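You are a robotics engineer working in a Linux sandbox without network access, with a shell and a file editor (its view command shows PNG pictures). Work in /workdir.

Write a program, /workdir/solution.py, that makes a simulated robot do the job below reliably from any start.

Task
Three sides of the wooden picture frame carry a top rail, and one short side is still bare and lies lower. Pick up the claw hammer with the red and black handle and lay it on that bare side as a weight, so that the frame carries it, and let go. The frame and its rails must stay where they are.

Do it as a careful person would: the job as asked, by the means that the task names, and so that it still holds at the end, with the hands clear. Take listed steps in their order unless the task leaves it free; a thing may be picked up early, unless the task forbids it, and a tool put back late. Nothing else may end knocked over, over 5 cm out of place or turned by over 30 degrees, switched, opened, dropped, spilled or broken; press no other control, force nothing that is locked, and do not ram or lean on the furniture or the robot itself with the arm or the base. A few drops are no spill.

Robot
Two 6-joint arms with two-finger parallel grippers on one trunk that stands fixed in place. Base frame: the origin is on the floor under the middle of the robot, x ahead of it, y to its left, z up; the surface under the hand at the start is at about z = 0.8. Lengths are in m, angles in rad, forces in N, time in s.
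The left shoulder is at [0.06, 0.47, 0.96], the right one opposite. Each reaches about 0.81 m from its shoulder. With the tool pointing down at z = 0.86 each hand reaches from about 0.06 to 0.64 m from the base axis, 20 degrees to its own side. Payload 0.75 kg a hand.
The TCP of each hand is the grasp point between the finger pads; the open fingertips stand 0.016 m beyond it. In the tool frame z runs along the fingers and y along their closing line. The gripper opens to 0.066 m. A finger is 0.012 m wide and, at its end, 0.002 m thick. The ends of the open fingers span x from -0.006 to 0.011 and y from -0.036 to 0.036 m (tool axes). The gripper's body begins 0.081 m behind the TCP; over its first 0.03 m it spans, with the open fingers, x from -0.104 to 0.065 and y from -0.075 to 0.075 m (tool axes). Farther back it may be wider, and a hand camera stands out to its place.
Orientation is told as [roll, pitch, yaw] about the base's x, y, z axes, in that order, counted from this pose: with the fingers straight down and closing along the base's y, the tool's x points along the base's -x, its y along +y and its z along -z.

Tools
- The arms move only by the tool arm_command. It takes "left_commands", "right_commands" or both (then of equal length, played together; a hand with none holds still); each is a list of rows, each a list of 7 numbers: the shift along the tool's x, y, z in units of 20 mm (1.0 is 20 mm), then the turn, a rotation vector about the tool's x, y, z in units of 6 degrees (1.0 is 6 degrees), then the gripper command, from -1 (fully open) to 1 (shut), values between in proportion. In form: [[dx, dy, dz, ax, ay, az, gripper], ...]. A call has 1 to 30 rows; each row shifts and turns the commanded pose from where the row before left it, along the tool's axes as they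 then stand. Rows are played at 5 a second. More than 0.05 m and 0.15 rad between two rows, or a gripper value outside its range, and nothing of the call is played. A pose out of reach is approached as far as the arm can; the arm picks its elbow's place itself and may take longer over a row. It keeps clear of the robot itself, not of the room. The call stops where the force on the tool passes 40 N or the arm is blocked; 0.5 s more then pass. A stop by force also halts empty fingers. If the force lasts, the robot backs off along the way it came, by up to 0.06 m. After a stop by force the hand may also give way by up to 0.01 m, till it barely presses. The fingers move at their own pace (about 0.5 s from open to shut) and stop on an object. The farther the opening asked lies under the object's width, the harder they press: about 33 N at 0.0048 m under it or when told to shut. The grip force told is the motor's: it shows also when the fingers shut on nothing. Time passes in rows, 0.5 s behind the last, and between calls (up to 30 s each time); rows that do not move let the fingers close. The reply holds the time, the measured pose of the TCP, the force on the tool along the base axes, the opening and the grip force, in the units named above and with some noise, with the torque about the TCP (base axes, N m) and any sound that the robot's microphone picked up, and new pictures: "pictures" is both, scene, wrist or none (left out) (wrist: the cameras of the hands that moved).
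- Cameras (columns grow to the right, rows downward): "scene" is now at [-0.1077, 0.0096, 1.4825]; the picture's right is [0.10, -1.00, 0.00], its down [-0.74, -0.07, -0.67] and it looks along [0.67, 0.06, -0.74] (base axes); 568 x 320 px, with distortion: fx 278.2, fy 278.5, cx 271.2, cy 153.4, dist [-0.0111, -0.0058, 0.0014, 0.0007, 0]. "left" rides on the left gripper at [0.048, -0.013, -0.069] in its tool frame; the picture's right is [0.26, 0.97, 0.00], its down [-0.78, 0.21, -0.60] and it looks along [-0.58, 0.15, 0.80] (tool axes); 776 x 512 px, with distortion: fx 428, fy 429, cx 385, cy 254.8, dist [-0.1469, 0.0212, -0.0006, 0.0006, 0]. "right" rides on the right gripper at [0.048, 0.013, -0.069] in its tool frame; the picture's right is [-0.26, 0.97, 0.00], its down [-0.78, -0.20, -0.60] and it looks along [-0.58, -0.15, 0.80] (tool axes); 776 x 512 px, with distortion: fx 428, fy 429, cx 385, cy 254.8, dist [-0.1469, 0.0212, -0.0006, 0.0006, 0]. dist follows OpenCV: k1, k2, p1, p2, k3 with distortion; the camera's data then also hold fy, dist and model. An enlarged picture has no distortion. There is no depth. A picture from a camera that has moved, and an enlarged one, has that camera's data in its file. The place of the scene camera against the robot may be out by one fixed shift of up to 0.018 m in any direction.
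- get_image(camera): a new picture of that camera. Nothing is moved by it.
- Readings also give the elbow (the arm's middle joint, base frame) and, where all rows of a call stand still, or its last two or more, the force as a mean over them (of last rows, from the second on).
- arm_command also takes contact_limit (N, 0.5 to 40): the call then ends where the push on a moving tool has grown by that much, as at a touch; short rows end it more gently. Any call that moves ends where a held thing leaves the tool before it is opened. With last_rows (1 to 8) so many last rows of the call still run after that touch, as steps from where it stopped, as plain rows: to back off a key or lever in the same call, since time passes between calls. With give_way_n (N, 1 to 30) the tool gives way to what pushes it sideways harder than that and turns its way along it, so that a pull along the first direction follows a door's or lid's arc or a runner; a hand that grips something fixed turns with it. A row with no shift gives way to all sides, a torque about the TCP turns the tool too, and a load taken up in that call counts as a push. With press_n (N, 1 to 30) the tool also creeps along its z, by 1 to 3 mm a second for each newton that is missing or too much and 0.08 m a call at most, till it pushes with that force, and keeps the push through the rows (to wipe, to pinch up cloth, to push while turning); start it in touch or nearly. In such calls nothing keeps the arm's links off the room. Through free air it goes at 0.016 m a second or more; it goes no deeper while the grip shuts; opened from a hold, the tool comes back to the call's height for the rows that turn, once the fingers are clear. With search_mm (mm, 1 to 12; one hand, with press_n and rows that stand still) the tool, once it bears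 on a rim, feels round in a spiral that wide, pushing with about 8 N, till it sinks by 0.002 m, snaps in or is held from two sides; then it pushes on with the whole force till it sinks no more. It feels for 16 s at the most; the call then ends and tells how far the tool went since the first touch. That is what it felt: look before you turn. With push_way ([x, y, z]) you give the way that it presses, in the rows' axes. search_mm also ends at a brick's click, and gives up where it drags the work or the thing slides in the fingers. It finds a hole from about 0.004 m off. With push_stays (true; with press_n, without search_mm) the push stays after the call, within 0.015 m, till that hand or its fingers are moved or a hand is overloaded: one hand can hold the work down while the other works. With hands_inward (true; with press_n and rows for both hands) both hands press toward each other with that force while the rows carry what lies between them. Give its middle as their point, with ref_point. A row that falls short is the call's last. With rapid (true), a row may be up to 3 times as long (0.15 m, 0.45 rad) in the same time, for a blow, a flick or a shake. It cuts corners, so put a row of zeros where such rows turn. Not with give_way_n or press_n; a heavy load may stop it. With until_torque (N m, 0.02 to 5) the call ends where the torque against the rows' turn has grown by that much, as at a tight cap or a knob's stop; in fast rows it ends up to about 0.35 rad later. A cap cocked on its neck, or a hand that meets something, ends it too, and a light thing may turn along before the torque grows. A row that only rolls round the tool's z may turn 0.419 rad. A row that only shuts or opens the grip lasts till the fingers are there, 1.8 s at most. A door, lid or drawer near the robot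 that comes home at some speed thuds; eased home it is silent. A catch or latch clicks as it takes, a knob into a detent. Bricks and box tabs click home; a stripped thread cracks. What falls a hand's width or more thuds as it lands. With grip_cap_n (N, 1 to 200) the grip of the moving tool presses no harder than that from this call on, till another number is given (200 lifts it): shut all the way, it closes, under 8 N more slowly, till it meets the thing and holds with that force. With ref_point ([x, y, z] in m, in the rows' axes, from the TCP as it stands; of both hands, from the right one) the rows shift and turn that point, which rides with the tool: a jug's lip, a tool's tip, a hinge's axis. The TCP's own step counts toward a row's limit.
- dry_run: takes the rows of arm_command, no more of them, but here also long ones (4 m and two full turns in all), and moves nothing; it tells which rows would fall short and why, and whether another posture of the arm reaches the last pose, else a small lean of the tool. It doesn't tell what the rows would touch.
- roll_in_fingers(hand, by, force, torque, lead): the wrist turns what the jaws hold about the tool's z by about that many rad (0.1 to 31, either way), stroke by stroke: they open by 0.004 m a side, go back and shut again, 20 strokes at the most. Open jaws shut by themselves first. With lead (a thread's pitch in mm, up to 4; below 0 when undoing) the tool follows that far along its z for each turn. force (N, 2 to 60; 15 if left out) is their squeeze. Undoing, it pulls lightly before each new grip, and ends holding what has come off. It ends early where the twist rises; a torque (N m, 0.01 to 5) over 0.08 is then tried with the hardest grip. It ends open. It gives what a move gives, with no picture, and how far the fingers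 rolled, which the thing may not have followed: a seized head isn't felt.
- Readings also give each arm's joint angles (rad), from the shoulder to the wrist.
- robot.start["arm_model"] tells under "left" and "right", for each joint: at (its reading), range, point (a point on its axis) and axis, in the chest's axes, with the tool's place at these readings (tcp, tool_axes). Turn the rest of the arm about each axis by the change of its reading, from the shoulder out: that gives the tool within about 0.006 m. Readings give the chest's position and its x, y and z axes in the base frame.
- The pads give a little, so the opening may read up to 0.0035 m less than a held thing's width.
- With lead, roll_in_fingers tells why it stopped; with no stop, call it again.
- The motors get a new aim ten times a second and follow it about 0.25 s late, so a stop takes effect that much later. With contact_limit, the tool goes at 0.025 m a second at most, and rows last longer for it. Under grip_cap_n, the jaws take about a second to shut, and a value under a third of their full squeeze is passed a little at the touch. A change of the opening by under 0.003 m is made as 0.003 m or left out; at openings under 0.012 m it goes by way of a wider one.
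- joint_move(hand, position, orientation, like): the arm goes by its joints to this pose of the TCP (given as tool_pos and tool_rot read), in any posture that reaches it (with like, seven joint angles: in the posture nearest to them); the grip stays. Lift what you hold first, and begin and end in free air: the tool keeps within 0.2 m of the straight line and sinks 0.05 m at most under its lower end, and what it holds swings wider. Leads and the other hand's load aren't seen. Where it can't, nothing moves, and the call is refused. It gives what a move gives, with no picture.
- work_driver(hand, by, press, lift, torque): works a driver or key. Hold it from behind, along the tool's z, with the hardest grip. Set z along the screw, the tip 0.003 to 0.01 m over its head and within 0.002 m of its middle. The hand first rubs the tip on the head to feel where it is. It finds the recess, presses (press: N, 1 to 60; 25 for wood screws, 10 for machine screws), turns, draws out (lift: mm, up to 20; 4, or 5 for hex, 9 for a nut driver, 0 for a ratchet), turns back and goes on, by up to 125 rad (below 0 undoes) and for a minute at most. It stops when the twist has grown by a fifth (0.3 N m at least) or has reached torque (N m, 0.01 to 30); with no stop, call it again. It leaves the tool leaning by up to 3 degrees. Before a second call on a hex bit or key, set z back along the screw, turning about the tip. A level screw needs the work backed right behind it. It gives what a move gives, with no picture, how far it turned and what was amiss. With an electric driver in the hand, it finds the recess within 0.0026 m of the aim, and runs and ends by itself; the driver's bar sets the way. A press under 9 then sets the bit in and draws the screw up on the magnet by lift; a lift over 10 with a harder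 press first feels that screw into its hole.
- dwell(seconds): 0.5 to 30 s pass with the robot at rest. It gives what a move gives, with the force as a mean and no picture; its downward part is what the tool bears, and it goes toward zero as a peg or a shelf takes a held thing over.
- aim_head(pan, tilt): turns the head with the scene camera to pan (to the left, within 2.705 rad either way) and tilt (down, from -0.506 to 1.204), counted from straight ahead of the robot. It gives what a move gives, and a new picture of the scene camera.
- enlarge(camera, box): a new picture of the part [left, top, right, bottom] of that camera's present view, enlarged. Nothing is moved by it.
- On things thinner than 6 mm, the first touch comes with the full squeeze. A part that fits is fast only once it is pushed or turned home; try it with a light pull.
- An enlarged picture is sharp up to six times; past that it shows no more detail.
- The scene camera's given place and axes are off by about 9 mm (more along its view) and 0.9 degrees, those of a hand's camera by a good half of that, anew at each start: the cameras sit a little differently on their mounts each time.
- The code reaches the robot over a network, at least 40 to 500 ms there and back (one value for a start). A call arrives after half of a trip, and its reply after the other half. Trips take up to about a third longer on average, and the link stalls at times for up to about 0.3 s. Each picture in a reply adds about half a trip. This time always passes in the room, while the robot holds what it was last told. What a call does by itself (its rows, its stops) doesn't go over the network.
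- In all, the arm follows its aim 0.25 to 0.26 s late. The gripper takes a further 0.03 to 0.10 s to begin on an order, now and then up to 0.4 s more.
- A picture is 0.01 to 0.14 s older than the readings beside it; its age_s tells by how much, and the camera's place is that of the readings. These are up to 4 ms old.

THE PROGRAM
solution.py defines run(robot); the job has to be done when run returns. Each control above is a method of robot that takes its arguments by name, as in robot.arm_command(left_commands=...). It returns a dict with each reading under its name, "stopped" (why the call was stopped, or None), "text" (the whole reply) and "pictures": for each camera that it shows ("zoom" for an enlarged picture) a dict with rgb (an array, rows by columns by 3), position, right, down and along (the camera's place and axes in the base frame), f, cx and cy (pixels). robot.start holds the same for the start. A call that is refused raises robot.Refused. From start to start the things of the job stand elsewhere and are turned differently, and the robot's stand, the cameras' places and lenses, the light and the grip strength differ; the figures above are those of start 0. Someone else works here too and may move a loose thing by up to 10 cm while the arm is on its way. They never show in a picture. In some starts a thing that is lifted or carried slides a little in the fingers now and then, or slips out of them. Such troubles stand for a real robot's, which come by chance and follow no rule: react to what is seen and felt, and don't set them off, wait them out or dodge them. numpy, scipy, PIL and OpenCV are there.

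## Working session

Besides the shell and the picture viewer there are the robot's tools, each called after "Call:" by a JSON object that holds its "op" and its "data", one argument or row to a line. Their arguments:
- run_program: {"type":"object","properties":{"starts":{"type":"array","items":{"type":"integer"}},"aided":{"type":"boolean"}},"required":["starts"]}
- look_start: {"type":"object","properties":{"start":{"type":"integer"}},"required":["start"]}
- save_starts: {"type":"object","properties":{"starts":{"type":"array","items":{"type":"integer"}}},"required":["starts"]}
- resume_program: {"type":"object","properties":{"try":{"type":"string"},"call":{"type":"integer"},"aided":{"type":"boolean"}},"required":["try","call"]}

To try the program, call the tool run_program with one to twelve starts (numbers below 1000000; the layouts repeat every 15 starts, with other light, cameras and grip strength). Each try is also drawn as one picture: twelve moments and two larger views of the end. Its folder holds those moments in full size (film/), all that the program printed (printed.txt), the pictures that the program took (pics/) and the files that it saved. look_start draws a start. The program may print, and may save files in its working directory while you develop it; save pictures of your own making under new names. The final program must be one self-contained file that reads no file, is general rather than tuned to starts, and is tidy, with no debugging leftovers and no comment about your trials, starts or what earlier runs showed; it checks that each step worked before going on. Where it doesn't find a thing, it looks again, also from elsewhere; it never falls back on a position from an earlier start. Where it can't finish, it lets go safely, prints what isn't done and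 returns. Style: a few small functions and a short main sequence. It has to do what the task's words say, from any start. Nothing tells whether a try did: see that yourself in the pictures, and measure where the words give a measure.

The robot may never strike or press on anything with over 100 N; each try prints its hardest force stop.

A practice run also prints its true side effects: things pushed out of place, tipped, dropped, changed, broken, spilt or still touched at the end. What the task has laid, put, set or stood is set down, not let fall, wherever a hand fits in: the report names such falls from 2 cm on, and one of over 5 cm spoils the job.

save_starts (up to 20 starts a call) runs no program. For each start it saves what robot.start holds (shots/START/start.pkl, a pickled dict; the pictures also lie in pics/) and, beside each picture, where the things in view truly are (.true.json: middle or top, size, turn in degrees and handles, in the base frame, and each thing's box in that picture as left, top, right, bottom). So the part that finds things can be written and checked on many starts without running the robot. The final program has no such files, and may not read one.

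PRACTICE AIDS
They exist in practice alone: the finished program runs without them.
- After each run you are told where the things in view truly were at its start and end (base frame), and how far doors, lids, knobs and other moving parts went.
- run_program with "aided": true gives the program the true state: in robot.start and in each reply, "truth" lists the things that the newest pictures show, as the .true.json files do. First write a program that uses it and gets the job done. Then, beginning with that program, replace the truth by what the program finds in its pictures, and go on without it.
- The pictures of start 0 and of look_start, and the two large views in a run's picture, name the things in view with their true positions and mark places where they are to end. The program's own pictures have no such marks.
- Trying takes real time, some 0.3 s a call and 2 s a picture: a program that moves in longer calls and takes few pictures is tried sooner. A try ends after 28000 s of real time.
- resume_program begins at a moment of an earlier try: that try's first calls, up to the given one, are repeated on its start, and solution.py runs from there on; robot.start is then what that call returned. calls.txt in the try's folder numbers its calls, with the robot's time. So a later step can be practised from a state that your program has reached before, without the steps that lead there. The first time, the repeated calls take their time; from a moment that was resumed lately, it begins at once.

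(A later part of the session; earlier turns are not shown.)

View /workdir/tmp/sheet0.png

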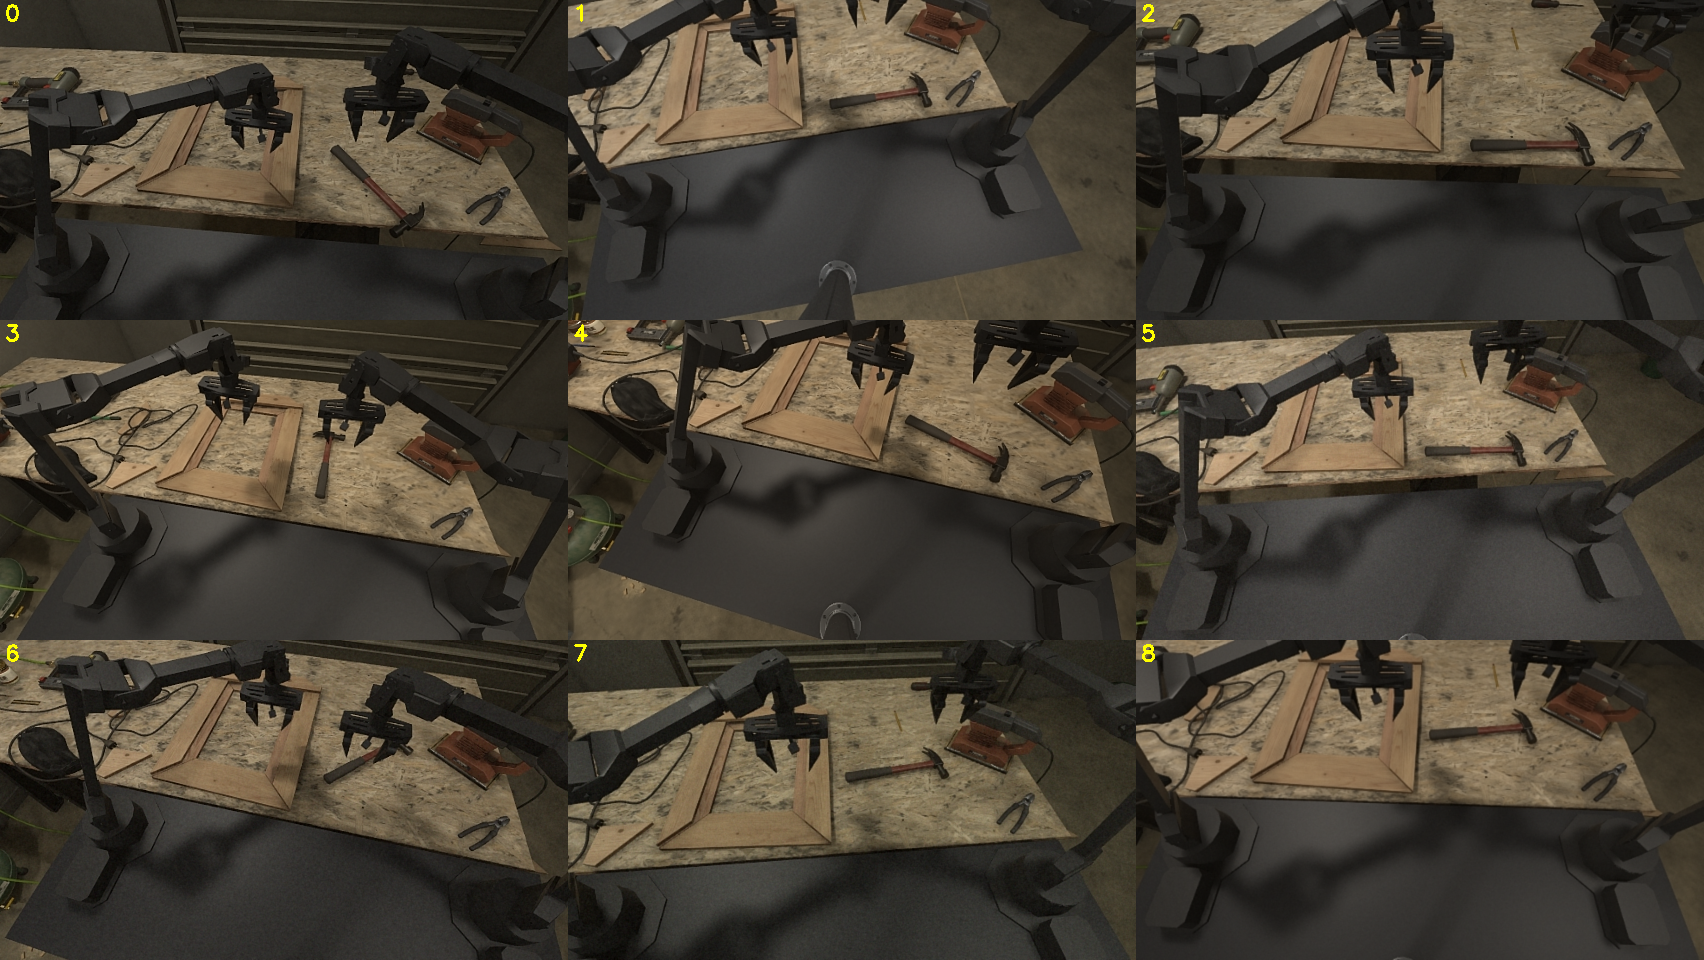

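View /workdir/tmp/sheet1.png

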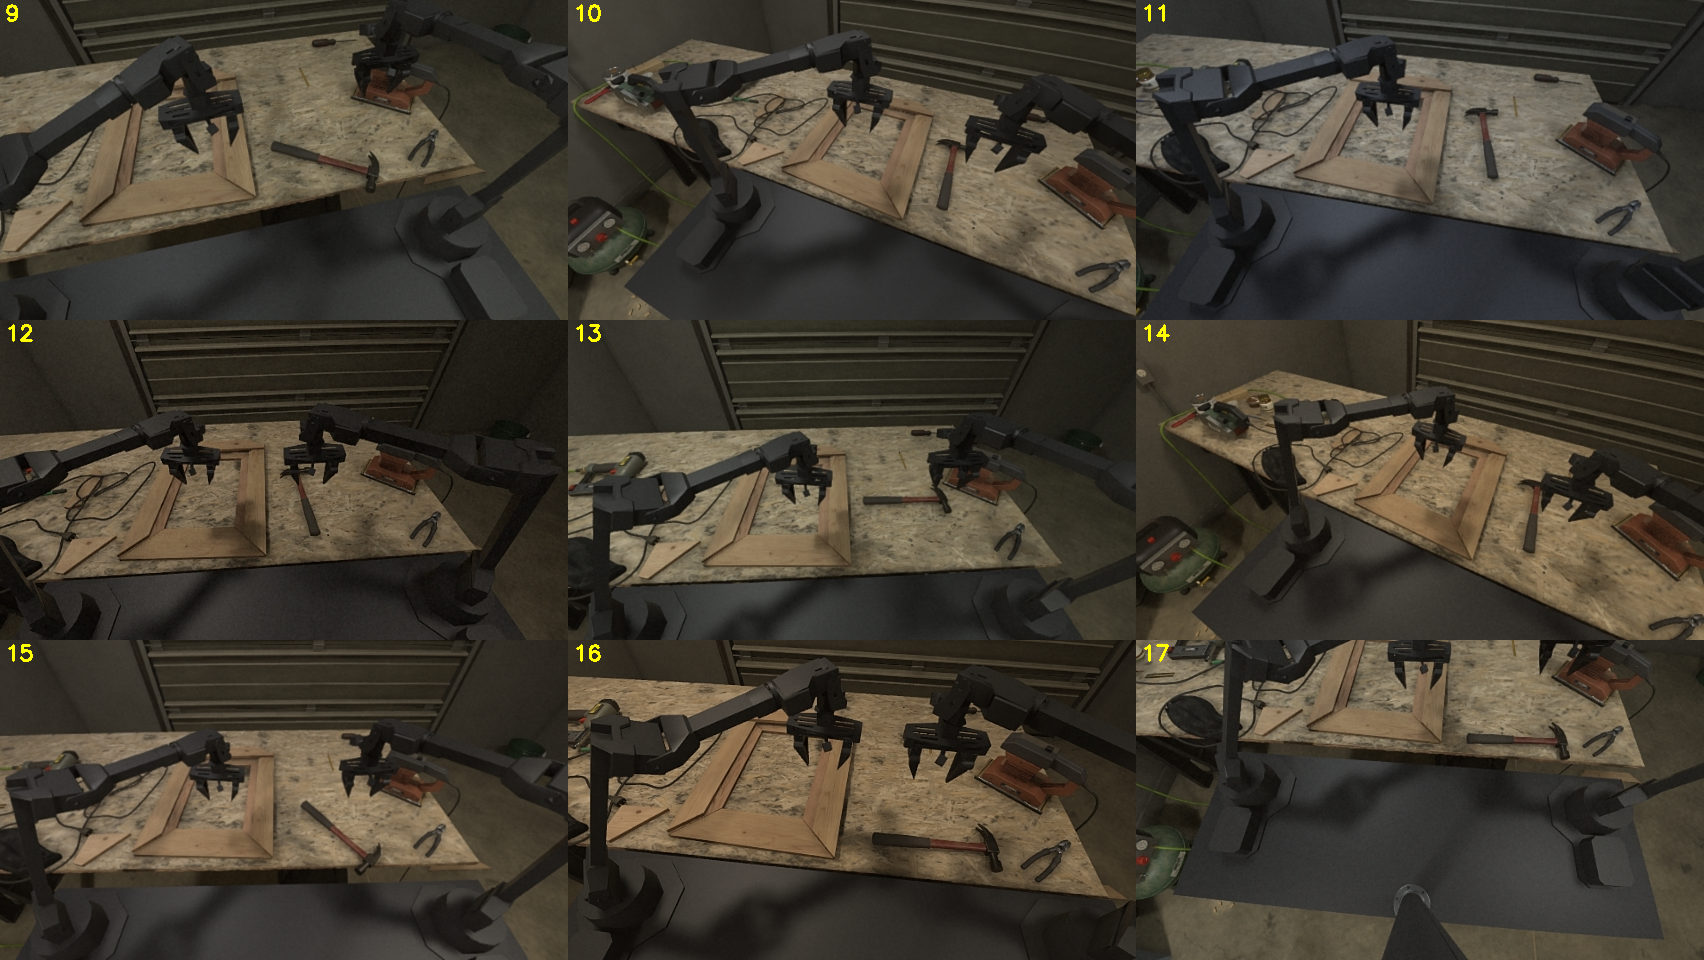

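```bash
cd /workdir; python3 -c "
import pickle,numpy as np,json
for s in range(20):
    d=pickle.load(open(f'shots/{s}/start.pkl','rb'))
    t=json.load(open(f'shots/{s}/pics/000_scene.true.json'))['things']
    print(s,'L',d['left_tool_pos'],'R',d['right_tool_pos'],d['head pan, tilt'],d['pictures']['scene']['position'],d['pictures']['scene']['f'], d['chest position'])
    for x in t:
        print('    ',{k:v for k,v in x.items() if k not in('box','tilt')})
"
```

```text
0 L [0.3432, 0.0865, 0.9778] R [0.3152, -0.1615, 1.0654] [0.096, 0.833] [-0.1077  0.0096  1.4825] 278.2 [-0.0001, -0.0002, 0.9598]
     {'name': 'claw hammer', 'centre': [0.38, -0.235, 0.813], 'size': [0.326, 0.132, 0.028], 'yaw': -144.0, 'foot_top_z': [0.798, 0.828]}
     {'name': 'frame front side', 'top': [0.321, 0.216, 0.813], 'size': [0.452, 0.08], 'yaw': -92.0}
     {'name': 'long mitred rail', 'centre': [0.563, 0.015, 0.819], 'size': [0.582, 0.072, 0.013], 'yaw': -2.0, 'foot_top_z': [0.813, 0.826]}
     {'name': 'picture frame', 'centre': [0.576, 0.205, 0.806], 'size': [0.476, 0.6, 0.013], 'yaw': -90.0, 'foot_top_z': [0.8, 0.813]}
     {'name': 'long mitred rail', 'centre': [0.588, 0.393, 0.819], 'size': [0.582, 0.072, 0.013], 'yaw': 177.0, 'foot_top_z': [0.813, 0.826]}
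1 L [0.3461, 0.0738, 0.9768] R [0.3115, -0.1691, 1.0973] [-0.154, 1.187] [-0.1394 -0.0104  1.4523] 235.1 [0.0, 0.0002, 0.9598]
     {'name': 'claw hammer', 'centre': [0.3, -0.217, 0.813], 'size': [0.326, 0.132, 0.028], 'yaw': -89.0, 'foot_top_z': [0.798, 0.828]}
     {'name': 'frame front side', 'top': [0.271, 0.266, 0.813], 'size': [0.452, 0.08], 'yaw': -92.0}
     {'name': 'long mitred rail', 'centre': [0.513, 0.065, 0.819], 'size': [0.582, 0.072, 0.013], 'yaw': -2.0, 'foot_top_z': [0.813, 0.826]}
     {'name': 'picture frame', 'centre': [0.526, 0.255, 0.806], 'size': [0.476, 0.6, 0.013], 'yaw': -90.0, 'foot_top_z': [0.8, 0.813]}
     {'name': 'sheet sander switch', 'centre': [0.531, -0.513, 0.969], 'handles': [[0.531, -0.513, 0.972]], 'moves': 'slides', 'axis': [0.62, 0.79, 0.0], 'now': 0.0, 'shut_open': [0.0, 0.01]}
     {'name': 'long mitred rail', 'centre': [0.538, 0.443, 0.819], 'size': [0.582, 0.072, 0.013], 'yaw': 177.0, 'foot_top_z': [0.813, 0.826]}
2 L [0.2893, 0.0228, 1.0531] R [0.4007, -0.442, 1.0769] [0.037, 1.047] [-0.125   0.0031  1.463 ] 267.3 [0.0, -0.0002, 0.96]
     {'name': 'claw hammer', 'centre': [0.309, -0.309, 0.813], 'size': [0.326, 0.132, 0.028], 'yaw': -88.0, 'foot_top_z': [0.798, 0.828]}
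     {'name': 'frame front side', 'top': [0.321, 0.166, 0.813], 'size': [0.452, 0.08], 'yaw': -92.0}
     {'name': 'sheet sander switch', 'centre': [0.581, -0.613, 0.969], 'handles': [[0.581, -0.613, 0.972]], 'moves': 'slides', 'axis': [0.62, 0.79, 0.0], 'now': 0.0, 'shut_open': [0.0, 0.01]}
     {'name': 'sheet sander', 'centre': [0.575, -0.62, 0.883], 'size': [0.275, 0.112, 0.166], 'yaw': 52.0, 'foot_top_z': [0.8, 0.966]}
     {'name': 'pliers', 'centre': [0.334, -0.62, 0.808], 'size': [0.173, 0.04, 0.016], 'yaw': -52.0, 'foot_top_z': [0.798, 0.817], 'handles': [[0.316, -0.584, 0.807]]}
     {'name': 'front paper clamp', 'centre': [0.631, -0.51, 0.819], 'handles': [[0.578, -0.513, 0.823]], 'moves': 'turns', 'axis': [-0.79, 0.62, 0.0], 'pivot': [0.655, -0.518, 0.818], 'now': -0.0, 'shut_open': [0.0, 70.0]}
     {'name': 'rear paper clamp', 'centre': [0.519, -0.653, 0.819], 'handles': [[0.509, -0.601, 0.823]], 'moves': 'turns', 'axis': [0.79, -0.62, 0.0], 'pivot': [0.533, -0.674, 0.818], 'now': -0.0, 'shut_open': [0.0, 70.0]}
     {'name': 'long mitred rail', 'centre': [0.563, -0.035, 0.819], 'size': [0.582, 0.072, 0.013], 'yaw': -2.0, 'foot_top_z': [0.813, 0.826]}
     {'name': 'picture frame', 'centre': [0.576, 0.155, 0.806], 'size': [0.476, 0.6, 0.013], 'yaw': -90.0, 'foot_top_z': [0.8, 0.813]}
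3 L [0.362, 0.2095, 1.0612] R [0.3423, -0.0905, 1.0442] [0.18, 0.939] [-0.1169  0.0163  1.4723] 219.6 [0.0001, 0.0001, 0.9598]
     {'name': 'claw hammer', 'centre': [0.461, -0.092, 0.813], 'size': [0.326, 0.132, 0.028], 'yaw': -5.0, 'foot_top_z': [0.798, 0.828]}
     {'name': 'frame front side', 'top': [0.271, 0.266, 0.813], 'size': [0.452, 0.08], 'yaw': -92.0}
     {'name': 'picture frame', 'centre': [0.526, 0.255, 0.806], 'size': [0.476, 0.6, 0.013], 'yaw': -90.0, 'foot_top_z': [0.8, 0.813]}
     {'name': 'long mitred rail', 'centre': [0.513, 0.065, 0.819], 'size': [0.582, 0.072, 0.013], 'yaw': -2.0, 'foot_top_z': [0.813, 0.826]}
     {'name': 'long mitred rail', 'centre': [0.538, 0.443, 0.819], 'size': [0.582, 0.072, 0.013], 'yaw': 177.0, 'foot_top_z': [0.813, 0.826]}
4 L [0.3512, 0.0455, 0.9774] R [0.3003, -0.1883, 1.1007] [0.241, 1.11] [-0.133   0.0182  1.4579] 236.0 [0.0001, -0.0001, 0.9599]
     {'name': 'claw hammer', 'centre': [0.356, -0.229, 0.813], 'size': [0.326, 0.132, 0.028], 'yaw': -109.0, 'foot_top_z': [0.798, 0.828]}
     {'name': 'frame front side', 'top': [0.271, 0.216, 0.813], 'size': [0.452, 0.08], 'yaw': -92.0}
     {'name': 'long mitred rail', 'centre': [0.513, 0.015, 0.819], 'size': [0.582, 0.072, 0.013], 'yaw': -2.0, 'foot_top_z': [0.813, 0.826]}
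     {'name': 'picture frame', 'centre': [0.526, 0.205, 0.806], 'size': [0.476, 0.6, 0.013], 'yaw': -90.0, 'foot_top_z': [0.8, 0.813]}
     {'name': 'long mitred rail', 'centre': [0.538, 0.393, 0.819], 'size': [0.582, 0.072, 0.013], 'yaw': 177.0, 'foot_top_z': [0.813, 0.826]}
5 L [0.3524, 0.0323, 0.9764] R [0.3445, -0.2369, 1.0918] [-0.063, 1.049] [-0.1253 -0.005   1.4628] 236.0 [-0.0001, -0.0, 0.9601]
     {'name': 'claw hammer', 'centre': [0.332, -0.246, 0.813], 'size': [0.326, 0.132, 0.028], 'yaw': -93.0, 'foot_top_z': [0.798, 0.828]}
     {'name': 'frame front side', 'top': [0.321, 0.216, 0.813], 'size': [0.452, 0.08], 'yaw': -92.0}
     {'name': 'long mitred rail', 'centre': [0.563, 0.015, 0.819], 'size': [0.582, 0.072, 0.013], 'yaw': -2.0, 'foot_top_z': [0.813, 0.826]}
     {'name': 'picture frame', 'centre': [0.576, 0.205, 0.806], 'size': [0.476, 0.6, 0.013], 'yaw': -90.0, 'foot_top_z': [0.8, 0.813]}
     {'name': 'sheet sander switch', 'centre': [0.581, -0.563, 0.969], 'handles': [[0.581, -0.563, 0.972]], 'moves': 'slides', 'axis': [0.62, 0.79, 0.0], 'now': 0.0, 'shut_open': [0.0, 0.01]}
     {'name': 'pliers', 'centre': [0.334, -0.57, 0.808], 'size': [0.173, 0.04, 0.016], 'yaw': -52.0, 'foot_top_z': [0.798, 0.817], 'handles': [[0.316, -0.534, 0.807]]}
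6 L [0.3935, 0.1413, 0.9771] R [0.3365, -0.1102, 0.9783] [0.225, 1.021] [-0.1248  0.0189  1.4651] 249.4 [0.0001, 0.0001, 0.96]
     {'name': 'claw hammer', 'centre': [0.472, -0.163, 0.813], 'size': [0.326, 0.132, 0.028], 'yaw': -46.0, 'foot_top_z': [0.798, 0.828]}
     {'name': 'frame front side', 'top': [0.271, 0.266, 0.813], 'size': [0.452, 0.08], 'yaw': -92.0}
     {'name': 'long mitred rail', 'centre': [0.513, 0.065, 0.819], 'size': [0.582, 0.072, 0.013], 'yaw': -2.0, 'foot_top_z': [0.813, 0.826]}
     {'name': 'picture frame', 'centre': [0.526, 0.255, 0.806], 'size': [0.476, 0.6, 0.013], 'yaw': -90.0, 'foot_top_z': [0.8, 0.813]}
     {'name': 'long mitred rail', 'centre': [0.538, 0.443, 0.819], 'size': [0.582, 0.072, 0.013], 'yaw': 177.0, 'foot_top_z': [0.813, 0.826]}
     {'name': 'front paper clamp', 'centre': [0.581, -0.41, 0.819], 'handles': [[0.528, -0.413, 0.823]], 'moves': 'turns', 'axis': [-0.79, 0.62, 0.0], 'pivot': [0.605, -0.418, 0.818], 'now': -0.0, 'shut_open': [0.0, 70.0]}
     {'name': 'short mitred rail', 'centre': [0.781, 0.244, 0.832], 'size': [0.452, 0.072, 0.013], 'yaw': -90.0, 'foot_top_z': [0.826, 0.839]}
     {'name': 'pliers', 'centre': [0.284, -0.52, 0.808], 'size': [0.173, 0.04, 0.016], 'yaw': -52.0, 'foot_top_z': [0.798, 0.817], 'handles': [[0.266, -0.484, 0.807]]}
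7 L [0.285, 0.0537, 1.0555] R [0.4335, -0.3273, 1.0454] [-0.082, 0.918] [-0.1142 -0.0076  1.4741] 276.9 [-0.0, -0.0002, 0.96]
     {'name': 'claw hammer', 'centre': [0.477, -0.231, 0.813], 'size': [0.326, 0.132, 0.028], 'yaw': -82.0, 'foot_top_z': [0.798, 0.828]}
     {'name': 'frame front side', 'top': [0.271, 0.216, 0.813], 'size': [0.452, 0.08], 'yaw': -92.0}
     {'name': 'sheet sander switch', 'centre': [0.531, -0.563, 0.969], 'handles': [[0.531, -0.563, 0.972]], 'moves': 'slides', 'axis': [0.62, 0.79, 0.0], 'now': 0.0, 'shut_open': [0.0, 0.01]}
     {'name': 'front paper clamp', 'centre': [0.581, -0.46, 0.819], 'handles': [[0.528, -0.462, 0.823]], 'moves': 'turns', 'axis': [-0.79, 0.62, 0.0], 'pivot': [0.605, -0.468, 0.818], 'now': -0.0, 'shut_open': [0.0, 70.0]}
     {'name': 'sheet sander', 'centre': [0.525, -0.57, 0.883], 'size': [0.275, 0.112, 0.166], 'yaw': 52.0, 'foot_top_z': [0.8, 0.966]}
     {'name': 'long mitred rail', 'centre': [0.513, 0.015, 0.819], 'size': [0.582, 0.072, 0.013], 'yaw': -2.0, 'foot_top_z': [0.813, 0.826]}
     {'name': 'rear paper clamp', 'centre': [0.47, -0.603, 0.819], 'handles': [[0.459, -0.551, 0.823]], 'moves': 'turns', 'axis': [0.79, -0.62, 0.0], 'pivot': [0.483, -0.624, 0.818], 'now': -0.0, 'shut_open': [0.0, 70.0]}
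     {'name': 'pliers', 'centre': [0.285, -0.57, 0.808], 'size': [0.173, 0.04, 0.016], 'yaw': -52.0, 'foot_top_z': [0.798, 0.817], 'handles': [[0.266, -0.534, 0.807]]}
     {'name': 'picture frame', 'centre': [0.526, 0.205, 0.806], 'size': [0.476, 0.6, 0.013], 'yaw': -90.0, 'foot_top_z': [0.8, 0.813]}
     {'name': 'pencil', 'centre': [0.723, -0.3, 0.804], 'size': [0.008, 0.007, 0.147], 'yaw': -90.0, 'foot_top_z': [0.8, 0.808]}
8 L [0.28, 0.0758, 1.0507] R [0.3344, -0.2513, 1.067] [0.023, 1.059] [-0.1261  0.0019  1.4619] 275.0 [0.0, -0.0, 0.9601]
     {'name': 'claw hammer', 'centre': [0.458, -0.217, 0.813], 'size': [0.326, 0.132, 0.028], 'yaw': -81.0, 'foot_top_z': [0.798, 0.828]}
     {'name': 'frame front side', 'top': [0.271, 0.216, 0.813], 'size': [0.452, 0.08], 'yaw': -92.0}
     {'name': 'long mitred rail', 'centre': [0.513, 0.015, 0.819], 'size': [0.582, 0.072, 0.013], 'yaw': -2.0, 'foot_top_z': [0.813, 0.826]}
     {'name': 'picture frame', 'centre': [0.526, 0.205, 0.806], 'size': [0.476, 0.6, 0.013], 'yaw': -90.0, 'foot_top_z': [0.8, 0.813]}
     {'name': 'sheet sander switch', 'centre': [0.531, -0.563, 0.969], 'handles': [[0.531, -0.563, 0.972]], 'moves': 'slides', 'axis': [0.62, 0.79, 0.0], 'now': 0.0, 'shut_open': [0.0, 0.01]}
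     {'name': 'front paper clamp', 'centre': [0.581, -0.46, 0.819], 'handles': [[0.528, -0.463, 0.823]], 'moves': 'turns', 'axis': [-0.79, 0.62, 0.0], 'pivot': [0.605, -0.468, 0.818], 'now': -0.0, 'shut_open': [0.0, 70.0]}
     {'name': 'pliers', 'centre': [0.284, -0.57, 0.808], 'size': [0.173, 0.04, 0.016], 'yaw': -52.0, 'foot_top_z': [0.798, 0.817], 'handles': [[0.266, -0.534, 0.807]]}
     {'name': 'sheet sander', 'centre': [0.525, -0.57, 0.883], 'size': [0.275, 0.112, 0.166], 'yaw': 52.0, 'foot_top_z': [0.8, 0.966]}
     {'name': 'rear paper clamp', 'centre': [0.469, -0.603, 0.819], 'handles': [[0.459, -0.551, 0.823]], 'moves': 'turns', 'axis': [0.79, -0.62, 0.0], 'pivot': [0.483, -0.624, 0.818], 'now': -0.0, 'shut_open': [0.0, 70.0]}
9 L [0.2892, 0.0244, 1.0485] R [0.3861, -0.4007, 1.0307] [-0.225, 0.88] [-0.1132 -0.0215  1.4778] 285.0 [0.0003, -0.0001, 0.9602]
     {'name': 'claw hammer', 'centre': [0.363, -0.282, 0.813], 'size': [0.326, 0.132, 0.028], 'yaw': -123.0, 'foot_top_z': [0.798, 0.828]}
     {'name': 'frame front side', 'top': [0.321, 0.166, 0.813], 'size': [0.452, 0.08], 'yaw': -92.0}
     {'name': 'pliers', 'centre': [0.334, -0.62, 0.808], 'size': [0.173, 0.04, 0.016], 'yaw': -52.0, 'foot_top_z': [0.798, 0.817], 'handles': [[0.316, -0.584, 0.807]]}
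     {'name': 'sheet sander', 'centre': [0.575, -0.62, 0.883], 'size': [0.275, 0.112, 0.166], 'yaw': 52.0, 'foot_top_z': [0.8, 0.966]}
     {'name': 'front paper clamp', 'centre': [0.631, -0.51, 0.819], 'handles': [[0.578, -0.513, 0.823]], 'moves': 'turns', 'axis': [-0.79, 0.62, 0.0], 'pivot': [0.655, -0.518, 0.818], 'now': -0.0, 'shut_open': [0.0, 70.0]}
     {'name': 'rear paper clamp', 'centre': [0.519, -0.653, 0.819], 'handles': [[0.509, -0.601, 0.823]], 'moves': 'turns', 'axis': [0.79, -0.62, 0.0], 'pivot': [0.533, -0.674, 0.818], 'now': -0.0, 'shut_open': [0.0, 70.0]}
     {'name': 'long mitred rail', 'centre': [0.563, -0.035, 0.819], 'size': [0.582, 0.072, 0.013], 'yaw': -2.0, 'foot_top_z': [0.813, 0.826]}
     {'name': 'picture frame', 'centre': [0.576, 0.155, 0.806], 'size': [0.476, 0.6, 0.013], 'yaw': -90.0, 'foot_top_z': [0.8, 0.813]}
10 L [0.3035, 0.1822, 1.0851] R [0.3266, -0.1375, 1.0476] [0.4, 0.846] [-0.116   0.0384  1.4811] 222.9 [0.0, -0.0, 0.96]
     {'name': 'claw hammer', 'centre': [0.475, -0.124, 0.813], 'size': [0.326, 0.132, 0.028], 'yaw': -3.0, 'foot_top_z': [0.798, 0.828]}
     {'name': 'frame front side', 'top': [0.271, 0.216, 0.813], 'size': [0.452, 0.08], 'yaw': -92.0}
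     {'name': 'long mitred rail', 'centre': [0.513, 0.015, 0.819], 'size': [0.582, 0.072, 0.013], 'yaw': -2.0, 'foot_top_z': [0.813, 0.826]}
     {'name': 'picture frame', 'centre': [0.526, 0.205, 0.806], 'size': [0.476, 0.6, 0.013], 'yaw': -90.0, 'foot_top_z': [0.8, 0.813]}
     {'name': 'long mitred rail', 'centre': [0.538, 0.393, 0.819], 'size': [0.582, 0.072, 0.013], 'yaw': 177.0, 'foot_top_z': [0.813, 0.826]}
11 L [0.329, 0.1305, 1.0268] R [0.3327, -0.7121, 1.0625] [0.18, 0.913] [-0.1148  0.0167  1.4748] 243.8 [-0.0001, 0.0, 0.9601]
     {'name': 'claw hammer', 'centre': [0.513, -0.171, 0.813], 'size': [0.326, 0.132, 0.028], 'yaw': 6.0, 'foot_top_z': [0.798, 0.828]}
     {'name': 'frame front side', 'top': [0.271, 0.216, 0.813], 'size': [0.452, 0.08], 'yaw': -92.0}
     {'name': 'sheet sander switch', 'centre': [0.531, -0.563, 0.969], 'handles': [[0.531, -0.563, 0.972]], 'moves': 'slides', 'axis': [0.62, 0.79, 0.0], 'now': 0.0, 'shut_open': [0.0, 0.01]}
     {'name': 'rear paper clamp', 'centre': [0.469, -0.603, 0.819], 'handles': [[0.459, -0.551, 0.823]], 'moves': 'turns', 'axis': [0.79, -0.62, 0.0], 'pivot': [0.483, -0.624, 0.818], 'now': -0.0, 'shut_open': [0.0, 70.0]}
     {'name': 'pliers', 'centre': [0.284, -0.57, 0.808], 'size': [0.173, 0.04, 0.016], 'yaw': -52.0, 'foot_top_z': [0.798, 0.817], 'handles': [[0.266, -0.534, 0.807]]}
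     {'name': 'long mitred rail', 'centre': [0.513, 0.015, 0.819], 'size': [0.582, 0.072, 0.013], 'yaw': -2.0, 'foot_top_z': [0.813, 0.826]}
     {'name': 'picture frame', 'centre': [0.526, 0.205, 0.806], 'size': [0.476, 0.6, 0.013], 'yaw': -90.0, 'foot_top_z': [0.8, 0.813]}
     {'name': 'sheet sander', 'centre': [0.525, -0.57, 0.883], 'size': [0.275, 0.112, 0.166], 'yaw': 52.0, 'foot_top_z': [0.8, 0.966]}
     {'name': 'long mitred rail', 'centre': [0.538, 0.393, 0.819], 'size': [0.582, 0.072, 0.013], 'yaw': 177.0, 'foot_top_z': [0.813, 0.826]}
     {'name': 'front paper clamp', 'centre': [0.581, -0.46, 0.819], 'handles': [[0.528, -0.463, 0.823]], 'moves': 'turns', 'axis': [-0.79, 0.62, 0.0], 'pivot': [0.605, -0.468, 0.818], 'now': -0.0, 'shut_open': [0.0, 70.0]}
12 L [0.3755, 0.184, 1.0054] R [0.3216, -0.1481, 1.0336] [-0.075, 0.756] [-0.1022 -0.0078  1.4904] 231.3 [0.0001, -0.0001, 0.9599]
     {'name': 'claw hammer', 'centre': [0.448, -0.161, 0.813], 'size': [0.326, 0.132, 0.028], 'yaw': 4.0, 'foot_top_z': [0.798, 0.828]}
     {'name': 'frame front side', 'top': [0.271, 0.216, 0.813], 'size': [0.452, 0.08], 'yaw': -92.0}
     {'name': 'picture frame', 'centre': [0.526, 0.205, 0.806], 'size': [0.476, 0.6, 0.013], 'yaw': -90.0, 'foot_top_z': [0.8, 0.813]}
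     {'name': 'long mitred rail', 'centre': [0.513, 0.015, 0.819], 'size': [0.582, 0.072, 0.013], 'yaw': -2.0, 'foot_top_z': [0.813, 0.826]}
     {'name': 'long mitred rail', 'centre': [0.538, 0.393, 0.819], 'size': [0.582, 0.072, 0.013], 'yaw': 177.0, 'foot_top_z': [0.813, 0.826]}
     {'name': 'short mitred rail', 'centre': [0.781, 0.194, 0.832], 'size': [0.452, 0.072, 0.013], 'yaw': -90.0, 'foot_top_z': [0.826, 0.839]}
13 L [0.3484, 0.063, 0.9773] R [0.3542, -0.3428, 1.0198] [-0.049, 0.742] [-0.1011 -0.0052  1.4919] 225.5 [-0.0001, 0.0, 0.96]
     {'name': 'claw hammer', 'centre': [0.479, -0.292, 0.813], 'size': [0.326, 0.132, 0.028], 'yaw': -91.0, 'foot_top_z': [0.798, 0.828]}
     {'name': 'frame front side', 'top': [0.271, 0.166, 0.813], 'size': [0.452, 0.08], 'yaw': -92.0}
     {'name': 'long mitred rail', 'centre': [0.513, -0.035, 0.819], 'size': [0.582, 0.072, 0.013], 'yaw': -2.0, 'foot_top_z': [0.813, 0.826]}
     {'name': 'picture frame', 'centre': [0.526, 0.155, 0.806], 'size': [0.476, 0.6, 0.013], 'yaw': -90.0, 'foot_top_z': [0.8, 0.813]}
     {'name': 'sheet sander switch', 'centre': [0.531, -0.613, 0.969], 'handles': [[0.531, -0.613, 0.972]], 'moves': 'slides', 'axis': [0.62, 0.79, 0.0], 'now': 0.0, 'shut_open': [0.0, 0.01]}
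     {'name': 'front paper clamp', 'centre': [0.581, -0.51, 0.819], 'handles': [[0.528, -0.512, 0.823]], 'moves': 'turns', 'axis': [-0.79, 0.62, 0.0], 'pivot': [0.605, -0.518, 0.818], 'now': -0.0, 'shut_open': [0.0, 70.0]}
     {'name': 'sheet sander', 'centre': [0.525, -0.62, 0.883], 'size': [0.275, 0.112, 0.166], 'yaw': 52.0, 'foot_top_z': [0.8, 0.966]}
     {'name': 'pliers', 'centre': [0.285, -0.62, 0.808], 'size': [0.173, 0.04, 0.016], 'yaw': -52.0, 'foot_top_z': [0.798, 0.817], 'handles': [[0.266, -0.584, 0.807]]}
     {'name': 'long mitred rail', 'centre': [0.538, 0.343, 0.819], 'size': [0.582, 0.072, 0.013], 'yaw': 177.0, 'foot_top_z': [0.813, 0.826]}
     {'name': 'rear paper clamp', 'centre': [0.47, -0.653, 0.819], 'handles': [[0.459, -0.601, 0.823]], 'moves': 'turns', 'axis': [0.79, -0.62, 0.0], 'pivot': [0.483, -0.674, 0.818], 'now': -0.0, 'shut_open': [0.0, 70.0]}
     {'name': 'pencil', 'centre': [0.723, -0.35, 0.804], 'size': [0.008, 0.007, 0.147], 'yaw': -90.0, 'foot_top_z': [0.8, 0.808]}
14 L [0.3727, 0.1901, 1.0284] R [0.3787, -0.1768, 0.9783] [0.454, 0.81] [-0.1158  0.0445  1.4848] 218.3 [-0.0, 0.0001, 0.9598]
     {'name': 'claw hammer', 'centre': [0.494, -0.167, 0.813], 'size': [0.326, 0.132, 0.028], 'yaw': -2.0, 'foot_top_z': [0.798, 0.828]}
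     {'name': 'frame front side', 'top': [0.271, 0.216, 0.813], 'size': [0.452, 0.08], 'yaw': -92.0}
     {'name': 'picture frame', 'centre': [0.526, 0.205, 0.806], 'size': [0.476, 0.6, 0.013], 'yaw': -90.0, 'foot_top_z': [0.8, 0.813]}
     {'name': 'long mitred rail', 'centre': [0.513, 0.015, 0.819], 'size': [0.582, 0.072, 0.013], 'yaw': -2.0, 'foot_top_z': [0.813, 0.826]}
     {'name': 'long mitred rail', 'centre': [0.538, 0.393, 0.819], 'size': [0.582, 0.072, 0.013], 'yaw': 177.0, 'foot_top_z': [0.813, 0.826]}
     {'name': 'front paper clamp', 'centre': [0.581, -0.46, 0.819], 'handles': [[0.528, -0.463, 0.823]], 'moves': 'turns', 'axis': [-0.79, 0.62, 0.0], 'pivot': [0.605, -0.468, 0.818], 'now': -0.0, 'shut_open': [0.0, 70.0]}
     {'name': 'pencil', 'centre': [0.722, -0.3, 0.804], 'size': [0.008, 0.007, 0.147], 'yaw': -90.0, 'foot_top_z': [0.8, 0.808]}
     {'name': 'sheet sander', 'centre': [0.525, -0.57, 0.883], 'size': [0.275, 0.112, 0.166], 'yaw': 52.0, 'foot_top_z': [0.8, 0.966]}
     {'name': 'pliers', 'centre': [0.284, -0.57, 0.808], 'size': [0.173, 0.04, 0.016], 'yaw': -52.0, 'foot_top_z': [0.798, 0.817], 'handles': [[0.266, -0.534, 0.807]]}
     {'name': 'short mitred rail', 'centre': [0.781, 0.194, 0.832], 'size': [0.452, 0.072, 0.013], 'yaw': -90.0, 'foot_top_z': [0.826, 0.839]}
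15 L [0.3923, 0.1447, 0.9778] R [0.3698, -0.2648, 1.0085] [-0.026, 0.796] [-0.1048 -0.0027  1.4861] 232.8 [0.0, 0.0, 0.9599]
     {'name': 'claw hammer', 'centre': [0.38, -0.235, 0.813], 'size': [0.326, 0.132, 0.028], 'yaw': -144.0, 'foot_top_z': [0.798, 0.828]}
     {'name': 'frame front side', 'top': [0.321, 0.216, 0.813], 'size': [0.452, 0.08], 'yaw': -92.0}
     {'name': 'picture frame', 'centre': [0.576, 0.205, 0.806], 'size': [0.476, 0.6, 0.013], 'yaw': -90.0, 'foot_top_z': [0.8, 0.813]}
     {'name': 'long mitred rail', 'centre': [0.563, 0.015, 0.819], 'size': [0.582, 0.072, 0.013], 'yaw': -2.0, 'foot_top_z': [0.813, 0.826]}
     {'name': 'long mitred rail', 'centre': [0.588, 0.393, 0.819], 'size': [0.582, 0.072, 0.013], 'yaw': 177.0, 'foot_top_z': [0.813, 0.826]}
     {'name': 'pliers', 'centre': [0.334, -0.57, 0.808], 'size': [0.173, 0.04, 0.016], 'yaw': -52.0, 'foot_top_z': [0.798, 0.817], 'handles': [[0.316, -0.534, 0.807]]}
     {'name': 'sheet sander switch', 'centre': [0.581, -0.563, 0.969], 'handles': [[0.581, -0.563, 0.972]], 'moves': 'slides', 'axis': [0.62, 0.79, 0.0], 'now': 0.0, 'shut_open': [0.0, 0.01]}
     {'name': 'front paper clamp', 'centre': [0.631, -0.46, 0.819], 'handles': [[0.578, -0.463, 0.823]], 'moves': 'turns', 'axis': [-0.79, 0.62, 0.0], 'pivot': [0.655, -0.468, 0.818], 'now': -0.0, 'shut_open': [0.0, 70.0]}
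     {'name': 'sheet sander', 'centre': [0.575, -0.57, 0.883], 'size': [0.275, 0.112, 0.166], 'yaw': 52.0, 'foot_top_z': [0.8, 0.966]}
     {'name': 'rear paper clamp', 'centre': [0.519, -0.603, 0.819], 'handles': [[0.509, -0.551, 0.823]], 'moves': 'turns', 'axis': [0.79, -0.62, 0.0], 'pivot': [0.533, -0.624, 0.818], 'now': -0.0, 'shut_open': [0.0, 70.0]}
16 L [0.3471, 0.0711, 1.0274] R [0.3181, -0.1557, 1.0519] [0.112, 0.878] [-0.1113  0.0106  1.4781] 284.3 [-0.0, -0.0001, 0.96]
     {'name': 'claw hammer', 'centre': [0.301, -0.217, 0.813], 'size': [0.326, 0.132, 0.028], 'yaw': -89.0, 'foot_top_z': [0.798, 0.828]}
     {'name': 'frame front side', 'top': [0.271, 0.266, 0.813], 'size': [0.452, 0.08], 'yaw': -92.0}
     {'name': 'long mitred rail', 'centre': [0.513, 0.065, 0.819], 'size': [0.582, 0.072, 0.013], 'yaw': -2.0, 'foot_top_z': [0.813, 0.826]}
     {'name': 'picture frame', 'centre': [0.526, 0.255, 0.806], 'size': [0.476, 0.6, 0.013], 'yaw': -90.0, 'foot_top_z': [0.8, 0.813]}
     {'name': 'sheet sander switch', 'centre': [0.531, -0.513, 0.969], 'handles': [[0.531, -0.513, 0.972]], 'moves': 'slides', 'axis': [0.62, 0.79, 0.0], 'now': 0.0, 'shut_open': [0.0, 0.01]}
     {'name': 'front paper clamp', 'centre': [0.581, -0.41, 0.819], 'handles': [[0.528, -0.412, 0.823]], 'moves': 'turns', 'axis': [-0.79, 0.62, 0.0], 'pivot': [0.605, -0.418, 0.818], 'now': -0.0, 'shut_open': [0.0, 70.0]}
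     {'name': 'pliers', 'centre': [0.285, -0.52, 0.808], 'size': [0.173, 0.04, 0.016], 'yaw': -52.0, 'foot_top_z': [0.798, 0.817], 'handles': [[0.266, -0.484, 0.807]]}
17 L [0.353, 0.0263, 0.9766] R [0.3681, -0.3184, 1.0336] [0.086, 1.201] [-0.1402  0.0058  1.4515] 224.4 [-0.0, -0.0001, 0.9599]
     {'name': 'claw hammer', 'centre': [0.309, -0.309, 0.813], 'size': [0.326, 0.132, 0.028], 'yaw': -88.0, 'foot_top_z': [0.798, 0.828]}
     {'name': 'frame front side', 'top': [0.321, 0.166, 0.813], 'size': [0.452, 0.08], 'yaw': -92.0}
     {'name': 'long mitred rail', 'centre': [0.563, -0.035, 0.819], 'size': [0.582, 0.072, 0.013], 'yaw': -2.0, 'foot_top_z': [0.813, 0.826]}
     {'name': 'picture frame', 'centre': [0.576, 0.155, 0.806], 'size': [0.476, 0.6, 0.013], 'yaw': -90.0, 'foot_top_z': [0.8, 0.813]}
     {'name': 'sheet sander switch', 'centre': [0.581, -0.613, 0.969], 'handles': [[0.581, -0.613, 0.972]], 'moves': 'slides', 'axis': [0.62, 0.79, 0.0], 'now': 0.0, 'shut_open': [0.0, 0.01]}
     {'name': 'pliers', 'centre': [0.334, -0.62, 0.808], 'size': [0.173, 0.04, 0.016], 'yaw': -52.0, 'foot_top_z': [0.798, 0.817], 'handles': [[0.316, -0.584, 0.807]]}
     {'name': 'front paper clamp', 'centre': [0.631, -0.51, 0.819], 'handles': [[0.578, -0.513, 0.823]], 'moves': 'turns', 'axis': [-0.79, 0.62, 0.0], 'pivot': [0.655, -0.518, 0.818], 'now': -0.0, 'shut_open': [0.0, 70.0]}
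     {'name': 'sheet sander', 'centre': [0.575, -0.62, 0.883], 'size': [0.275, 0.112, 0.166], 'yaw': 52.0, 'foot_top_z': [0.8, 0.966]}
     {'name': 'rear paper clamp', 'centre': [0.519, -0.653, 0.819], 'handles': [[0.509, -0.601, 0.823]], 'moves': 'turns', 'axis': [0.79, -0.62, 0.0], 'pivot': [0.533, -0.674, 0.818], 'now': -0.0, 'shut_open': [0.0, 70.0]}
     {'name': 'long mitred rail', 'centre': [0.588, 0.343, 0.819], 'size': [0.582, 0.072, 0.013], 'yaw': 177.0, 'foot_top_z': [0.813, 0.826]}
18 L [0.4056, 0.239, 1.0053] R [0.3343, -0.1165, 1.0193] [0.234, 0.784] [-0.1066  0.024   1.4875] 252.5 [0.0001, 0.0001, 0.9601]
     {'name': 'claw hammer', 'centre': [0.461, -0.092, 0.813], 'size': [0.326, 0.132, 0.028], 'yaw': -5.0, 'foot_top_z': [0.798, 0.828]}
     {'name': 'frame front side', 'top': [0.271, 0.266, 0.813], 'size': [0.452, 0.08], 'yaw': -92.0}
     {'name': 'picture frame', 'centre': [0.526, 0.255, 0.806], 'size': [0.476, 0.6, 0.013], 'yaw': -90.0, 'foot_top_z': [0.8, 0.813]}
     {'name': 'long mitred rail', 'centre': [0.513, 0.065, 0.819], 'size': [0.582, 0.072, 0.013], 'yaw': -2.0, 'foot_top_z': [0.813, 0.826]}
     {'name': 'long mitred rail', 'centre': [0.538, 0.443, 0.819], 'size': [0.582, 0.072, 0.013], 'yaw': 177.0, 'foot_top_z': [0.813, 0.826]}
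     {'name': 'short mitred rail', 'centre': [0.781, 0.244, 0.832], 'size': [0.452, 0.072, 0.013], 'yaw': -90.0, 'foot_top_z': [0.826, 0.839]}
     {'name': 'front paper clamp', 'centre': [0.581, -0.41, 0.819], 'handles': [[0.528, -0.412, 0.823]], 'moves': 'turns', 'axis': [-0.79, 0.62, 0.0], 'pivot': [0.605, -0.418, 0.818], 'now': -0.0, 'shut_open': [0.0, 70.0]}
     {'name': 'sheet sander switch', 'centre': [0.531, -0.513, 0.969], 'handles': [[0.531, -0.513, 0.972]], 'moves': 'slides', 'axis': [0.62, 0.79, 0.0], 'now': 0.0, 'shut_open': [0.0, 0.01]}
19 L [0.3435, 0.0864, 0.9781] R [0.4324, -0.2865, 1.0016] [0.035, 1.012] [-0.1219  0.003   1.4658] 273.3 [-0.0001, -0.0001, 0.96]
     {'name': 'claw hammer', 'centre': [0.356, -0.229, 0.813], 'size': [0.326, 0.132, 0.028], 'yaw': -109.0, 'foot_top_z': [0.798, 0.828]}
     {'name': 'frame front side', 'top': [0.271, 0.216, 0.813], 'size': [0.452, 0.08], 'yaw': -92.0}
     {'name': 'long mitred rail', 'centre': [0.513, 0.015, 0.819], 'size': [0.582, 0.072, 0.013], 'yaw': -2.0, 'foot_top_z': [0.813, 0.826]}
     {'name': 'picture frame', 'centre': [0.526, 0.205, 0.806], 'size': [0.476, 0.6, 0.013], 'yaw': -90.0, 'foot_top_z': [0.8, 0.813]}
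     {'name': 'front paper clamp', 'centre': [0.581, -0.46, 0.819], 'handles': [[0.528, -0.462, 0.823]], 'moves': 'turns', 'axis': [-0.79, 0.62, 0.0], 'pivot': [0.605, -0.468, 0.818], 'now': -0.0, 'shut_open': [0.0, 70.0]}
     {'name': 'sheet sander switch', 'centre': [0.531, -0.563, 0.969], 'handles': [[0.531, -0.563, 0.972]], 'moves': 'slides', 'axis': [0.62, 0.79, 0.0], 'now': 0.0, 'shut_open': [0.0, 0.01]}
     {'name': 'sheet sander', 'centre': [0.525, -0.57, 0.883], 'size': [0.275, 0.112, 0.166], 'yaw': 52.0, 'foot_top_z': [0.8, 0.966]}
     {'name': 'pencil', 'centre': [0.723, -0.3, 0.804], 'size': [0.008, 0.007, 0.147], 'yaw': -90.0, 'foot_top_z': [0.8, 0.808]}
     {'name': 'rear paper clamp', 'centre': [0.47, -0.603, 0.819], 'handles': [[0.459, -0.551, 0.823]], 'moves': 'turns', 'axis': [0.79, -0.62, 0.0], 'pivot': [0.483, -0.624, 0.818], 'now': -0.0, 'shut_open': [0.0, 70.0]}
     {'name': 'pliers', 'centre': [0.285, -0.57, 0.808], 'size': [0.173, 0.04, 0.016], 'yaw': -52.0, 'foot_top_z': [0.798, 0.817], 'handles': [[0.266, -0.534, 0.807]]}
     {'name': 'long mitred rail', 'centre': [0.538, 0.393, 0.819], 'size': [0.582, 0.072, 0.013], 'yaw': 177.0, 'foot_top_z': [0.813, 0.826]}
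```

```bash
cd /workdir; cat > lib0.py <<'EOF'
import numpy as np, cv2, pickle
from scipy.spatial.transform import Rotation as Rot
R0 = np.diag([-1.0, 1.0, -1.0])
def rpy2R(r): return Rot.from_euler('xyz', r).as_matrix() @ R0
def R2rpy(R): return Rot.from_matrix(R @ R0).as_euler('xyz')
def pose(s, h): return np.array(s[h+'_tool_pos']), rpy2R(s[h+'_tool_rot'])
def rows_to(p0, Ra, p1, Rb, g, step=0.03, ang=0.12, nmin=1):
    rv = Rot.from_matrix(Ra.T @ Rb).as_rotvec()
    n = int(max(nmin, np.ceil(np.linalg.norm(p1-p0)/step), np.ceil(np.linalg.norm(rv)/ang)))
    rows=[]; R=Ra
    for i in range(n):
        rows.append([*(R.T@(p1-p0)/n/0.02), *(rv/n/np.radians(6)), g]); R = R@Rot.from_rotvec(rv/n).as_matrix()
    return [[float(x) for x in r] for r in rows]
def brief(s,h):
    return f"t={s['time']} {h} p={s[h+'_tool_pos']} r={s[h+'_tool_rot']} F={s[h+'_contact_force']} T={s[h+'_torque']} w={s[h+'_width']} g={s[h+'_grip_force']} stop={s['stopped']}"
def save(name, obj): pickle.dump(obj, open(name+'.pkl','wb'))
EOF
cat > exp1.py <<'EOF'
def run(robot):
    s = robot.start
    print(s.get('truth'))
    log={}
    def go(h,p,r,g=-1,**k):
        nonlocal s
        p0,Ra = pose(s,h)
        s = robot.arm_command(**{h+'_commands':rows_to(p0,Ra,np.array(p),rpy2R(r),g)},**k)
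        print('aim',p,r,brief(s,h))
        return s
    go('left',[0.30,0.55,1.08],[0,0,0])
    print(s['text'])
    for i in range(3):
        s=robot.arm_command(left_commands=[[0,0,0,0,0,0,-1]]*2); print(brief(s,'left'))
    go('right',[0.30,-0.5,1.10],[0,0,0])
    s=robot.aim_head(pan=0.0,tilt=0.9); log['scene']=s
    print(s['text'])
    def proj(c,P):
        d=np.array(P)-c['position']; z=d@c['along']
        return np.array([c['cx']+c['f']*(d@c['right'])/z, c['cy']+c['f']*(d@c['down'])/z])
    c=s['pictures']['scene']
    for name,P,w in [('ham',[0.38,-0.235,0.813],65),('front',[0.321,0.216,0.813],100),('frame',[0.52,0.216,0.813],110),('endR',[0.321,0.04,0.813],45),('endL',[0.321,0.39,0.813],45)]:
        u=proj(c,P)
        z=robot.enlarge(camera='scene',box=[int(u[0]-w),int(u[1]-w*0.7),int(u[0]+w),int(u[1]+w*0.7)])
        log[name]=z
        print(name,{k:(v.shape if k=='rgb' else v) for k,v in z['pictures']['zoom'].items()}, z.get('time'), list(z.keys()) if name=='ham' else '')
    go('right',[0.36,-0.22,1.0],[0,-0.6,0],pictures='both'); log['r1']=s
    go('left',[0.32,0.22,1.08],[0,0.6,0],pictures='both'); log['l1']=s
    go('left',[0.32,0.12,1.05],[-0.9,0.0,1.57],pictures='both'); log['l2']=s
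    print(robot.dry_run(right_commands=rows_to(*pose(s,'right'),np.array([0.3,0.2,0.86]),rpy2R([0,0,1.57]),-1,step=0.1,ang=0.4)))
    save('log',log)
EOF
cat lib0.py exp1.py > solution.py
```

```text
(no output)
```

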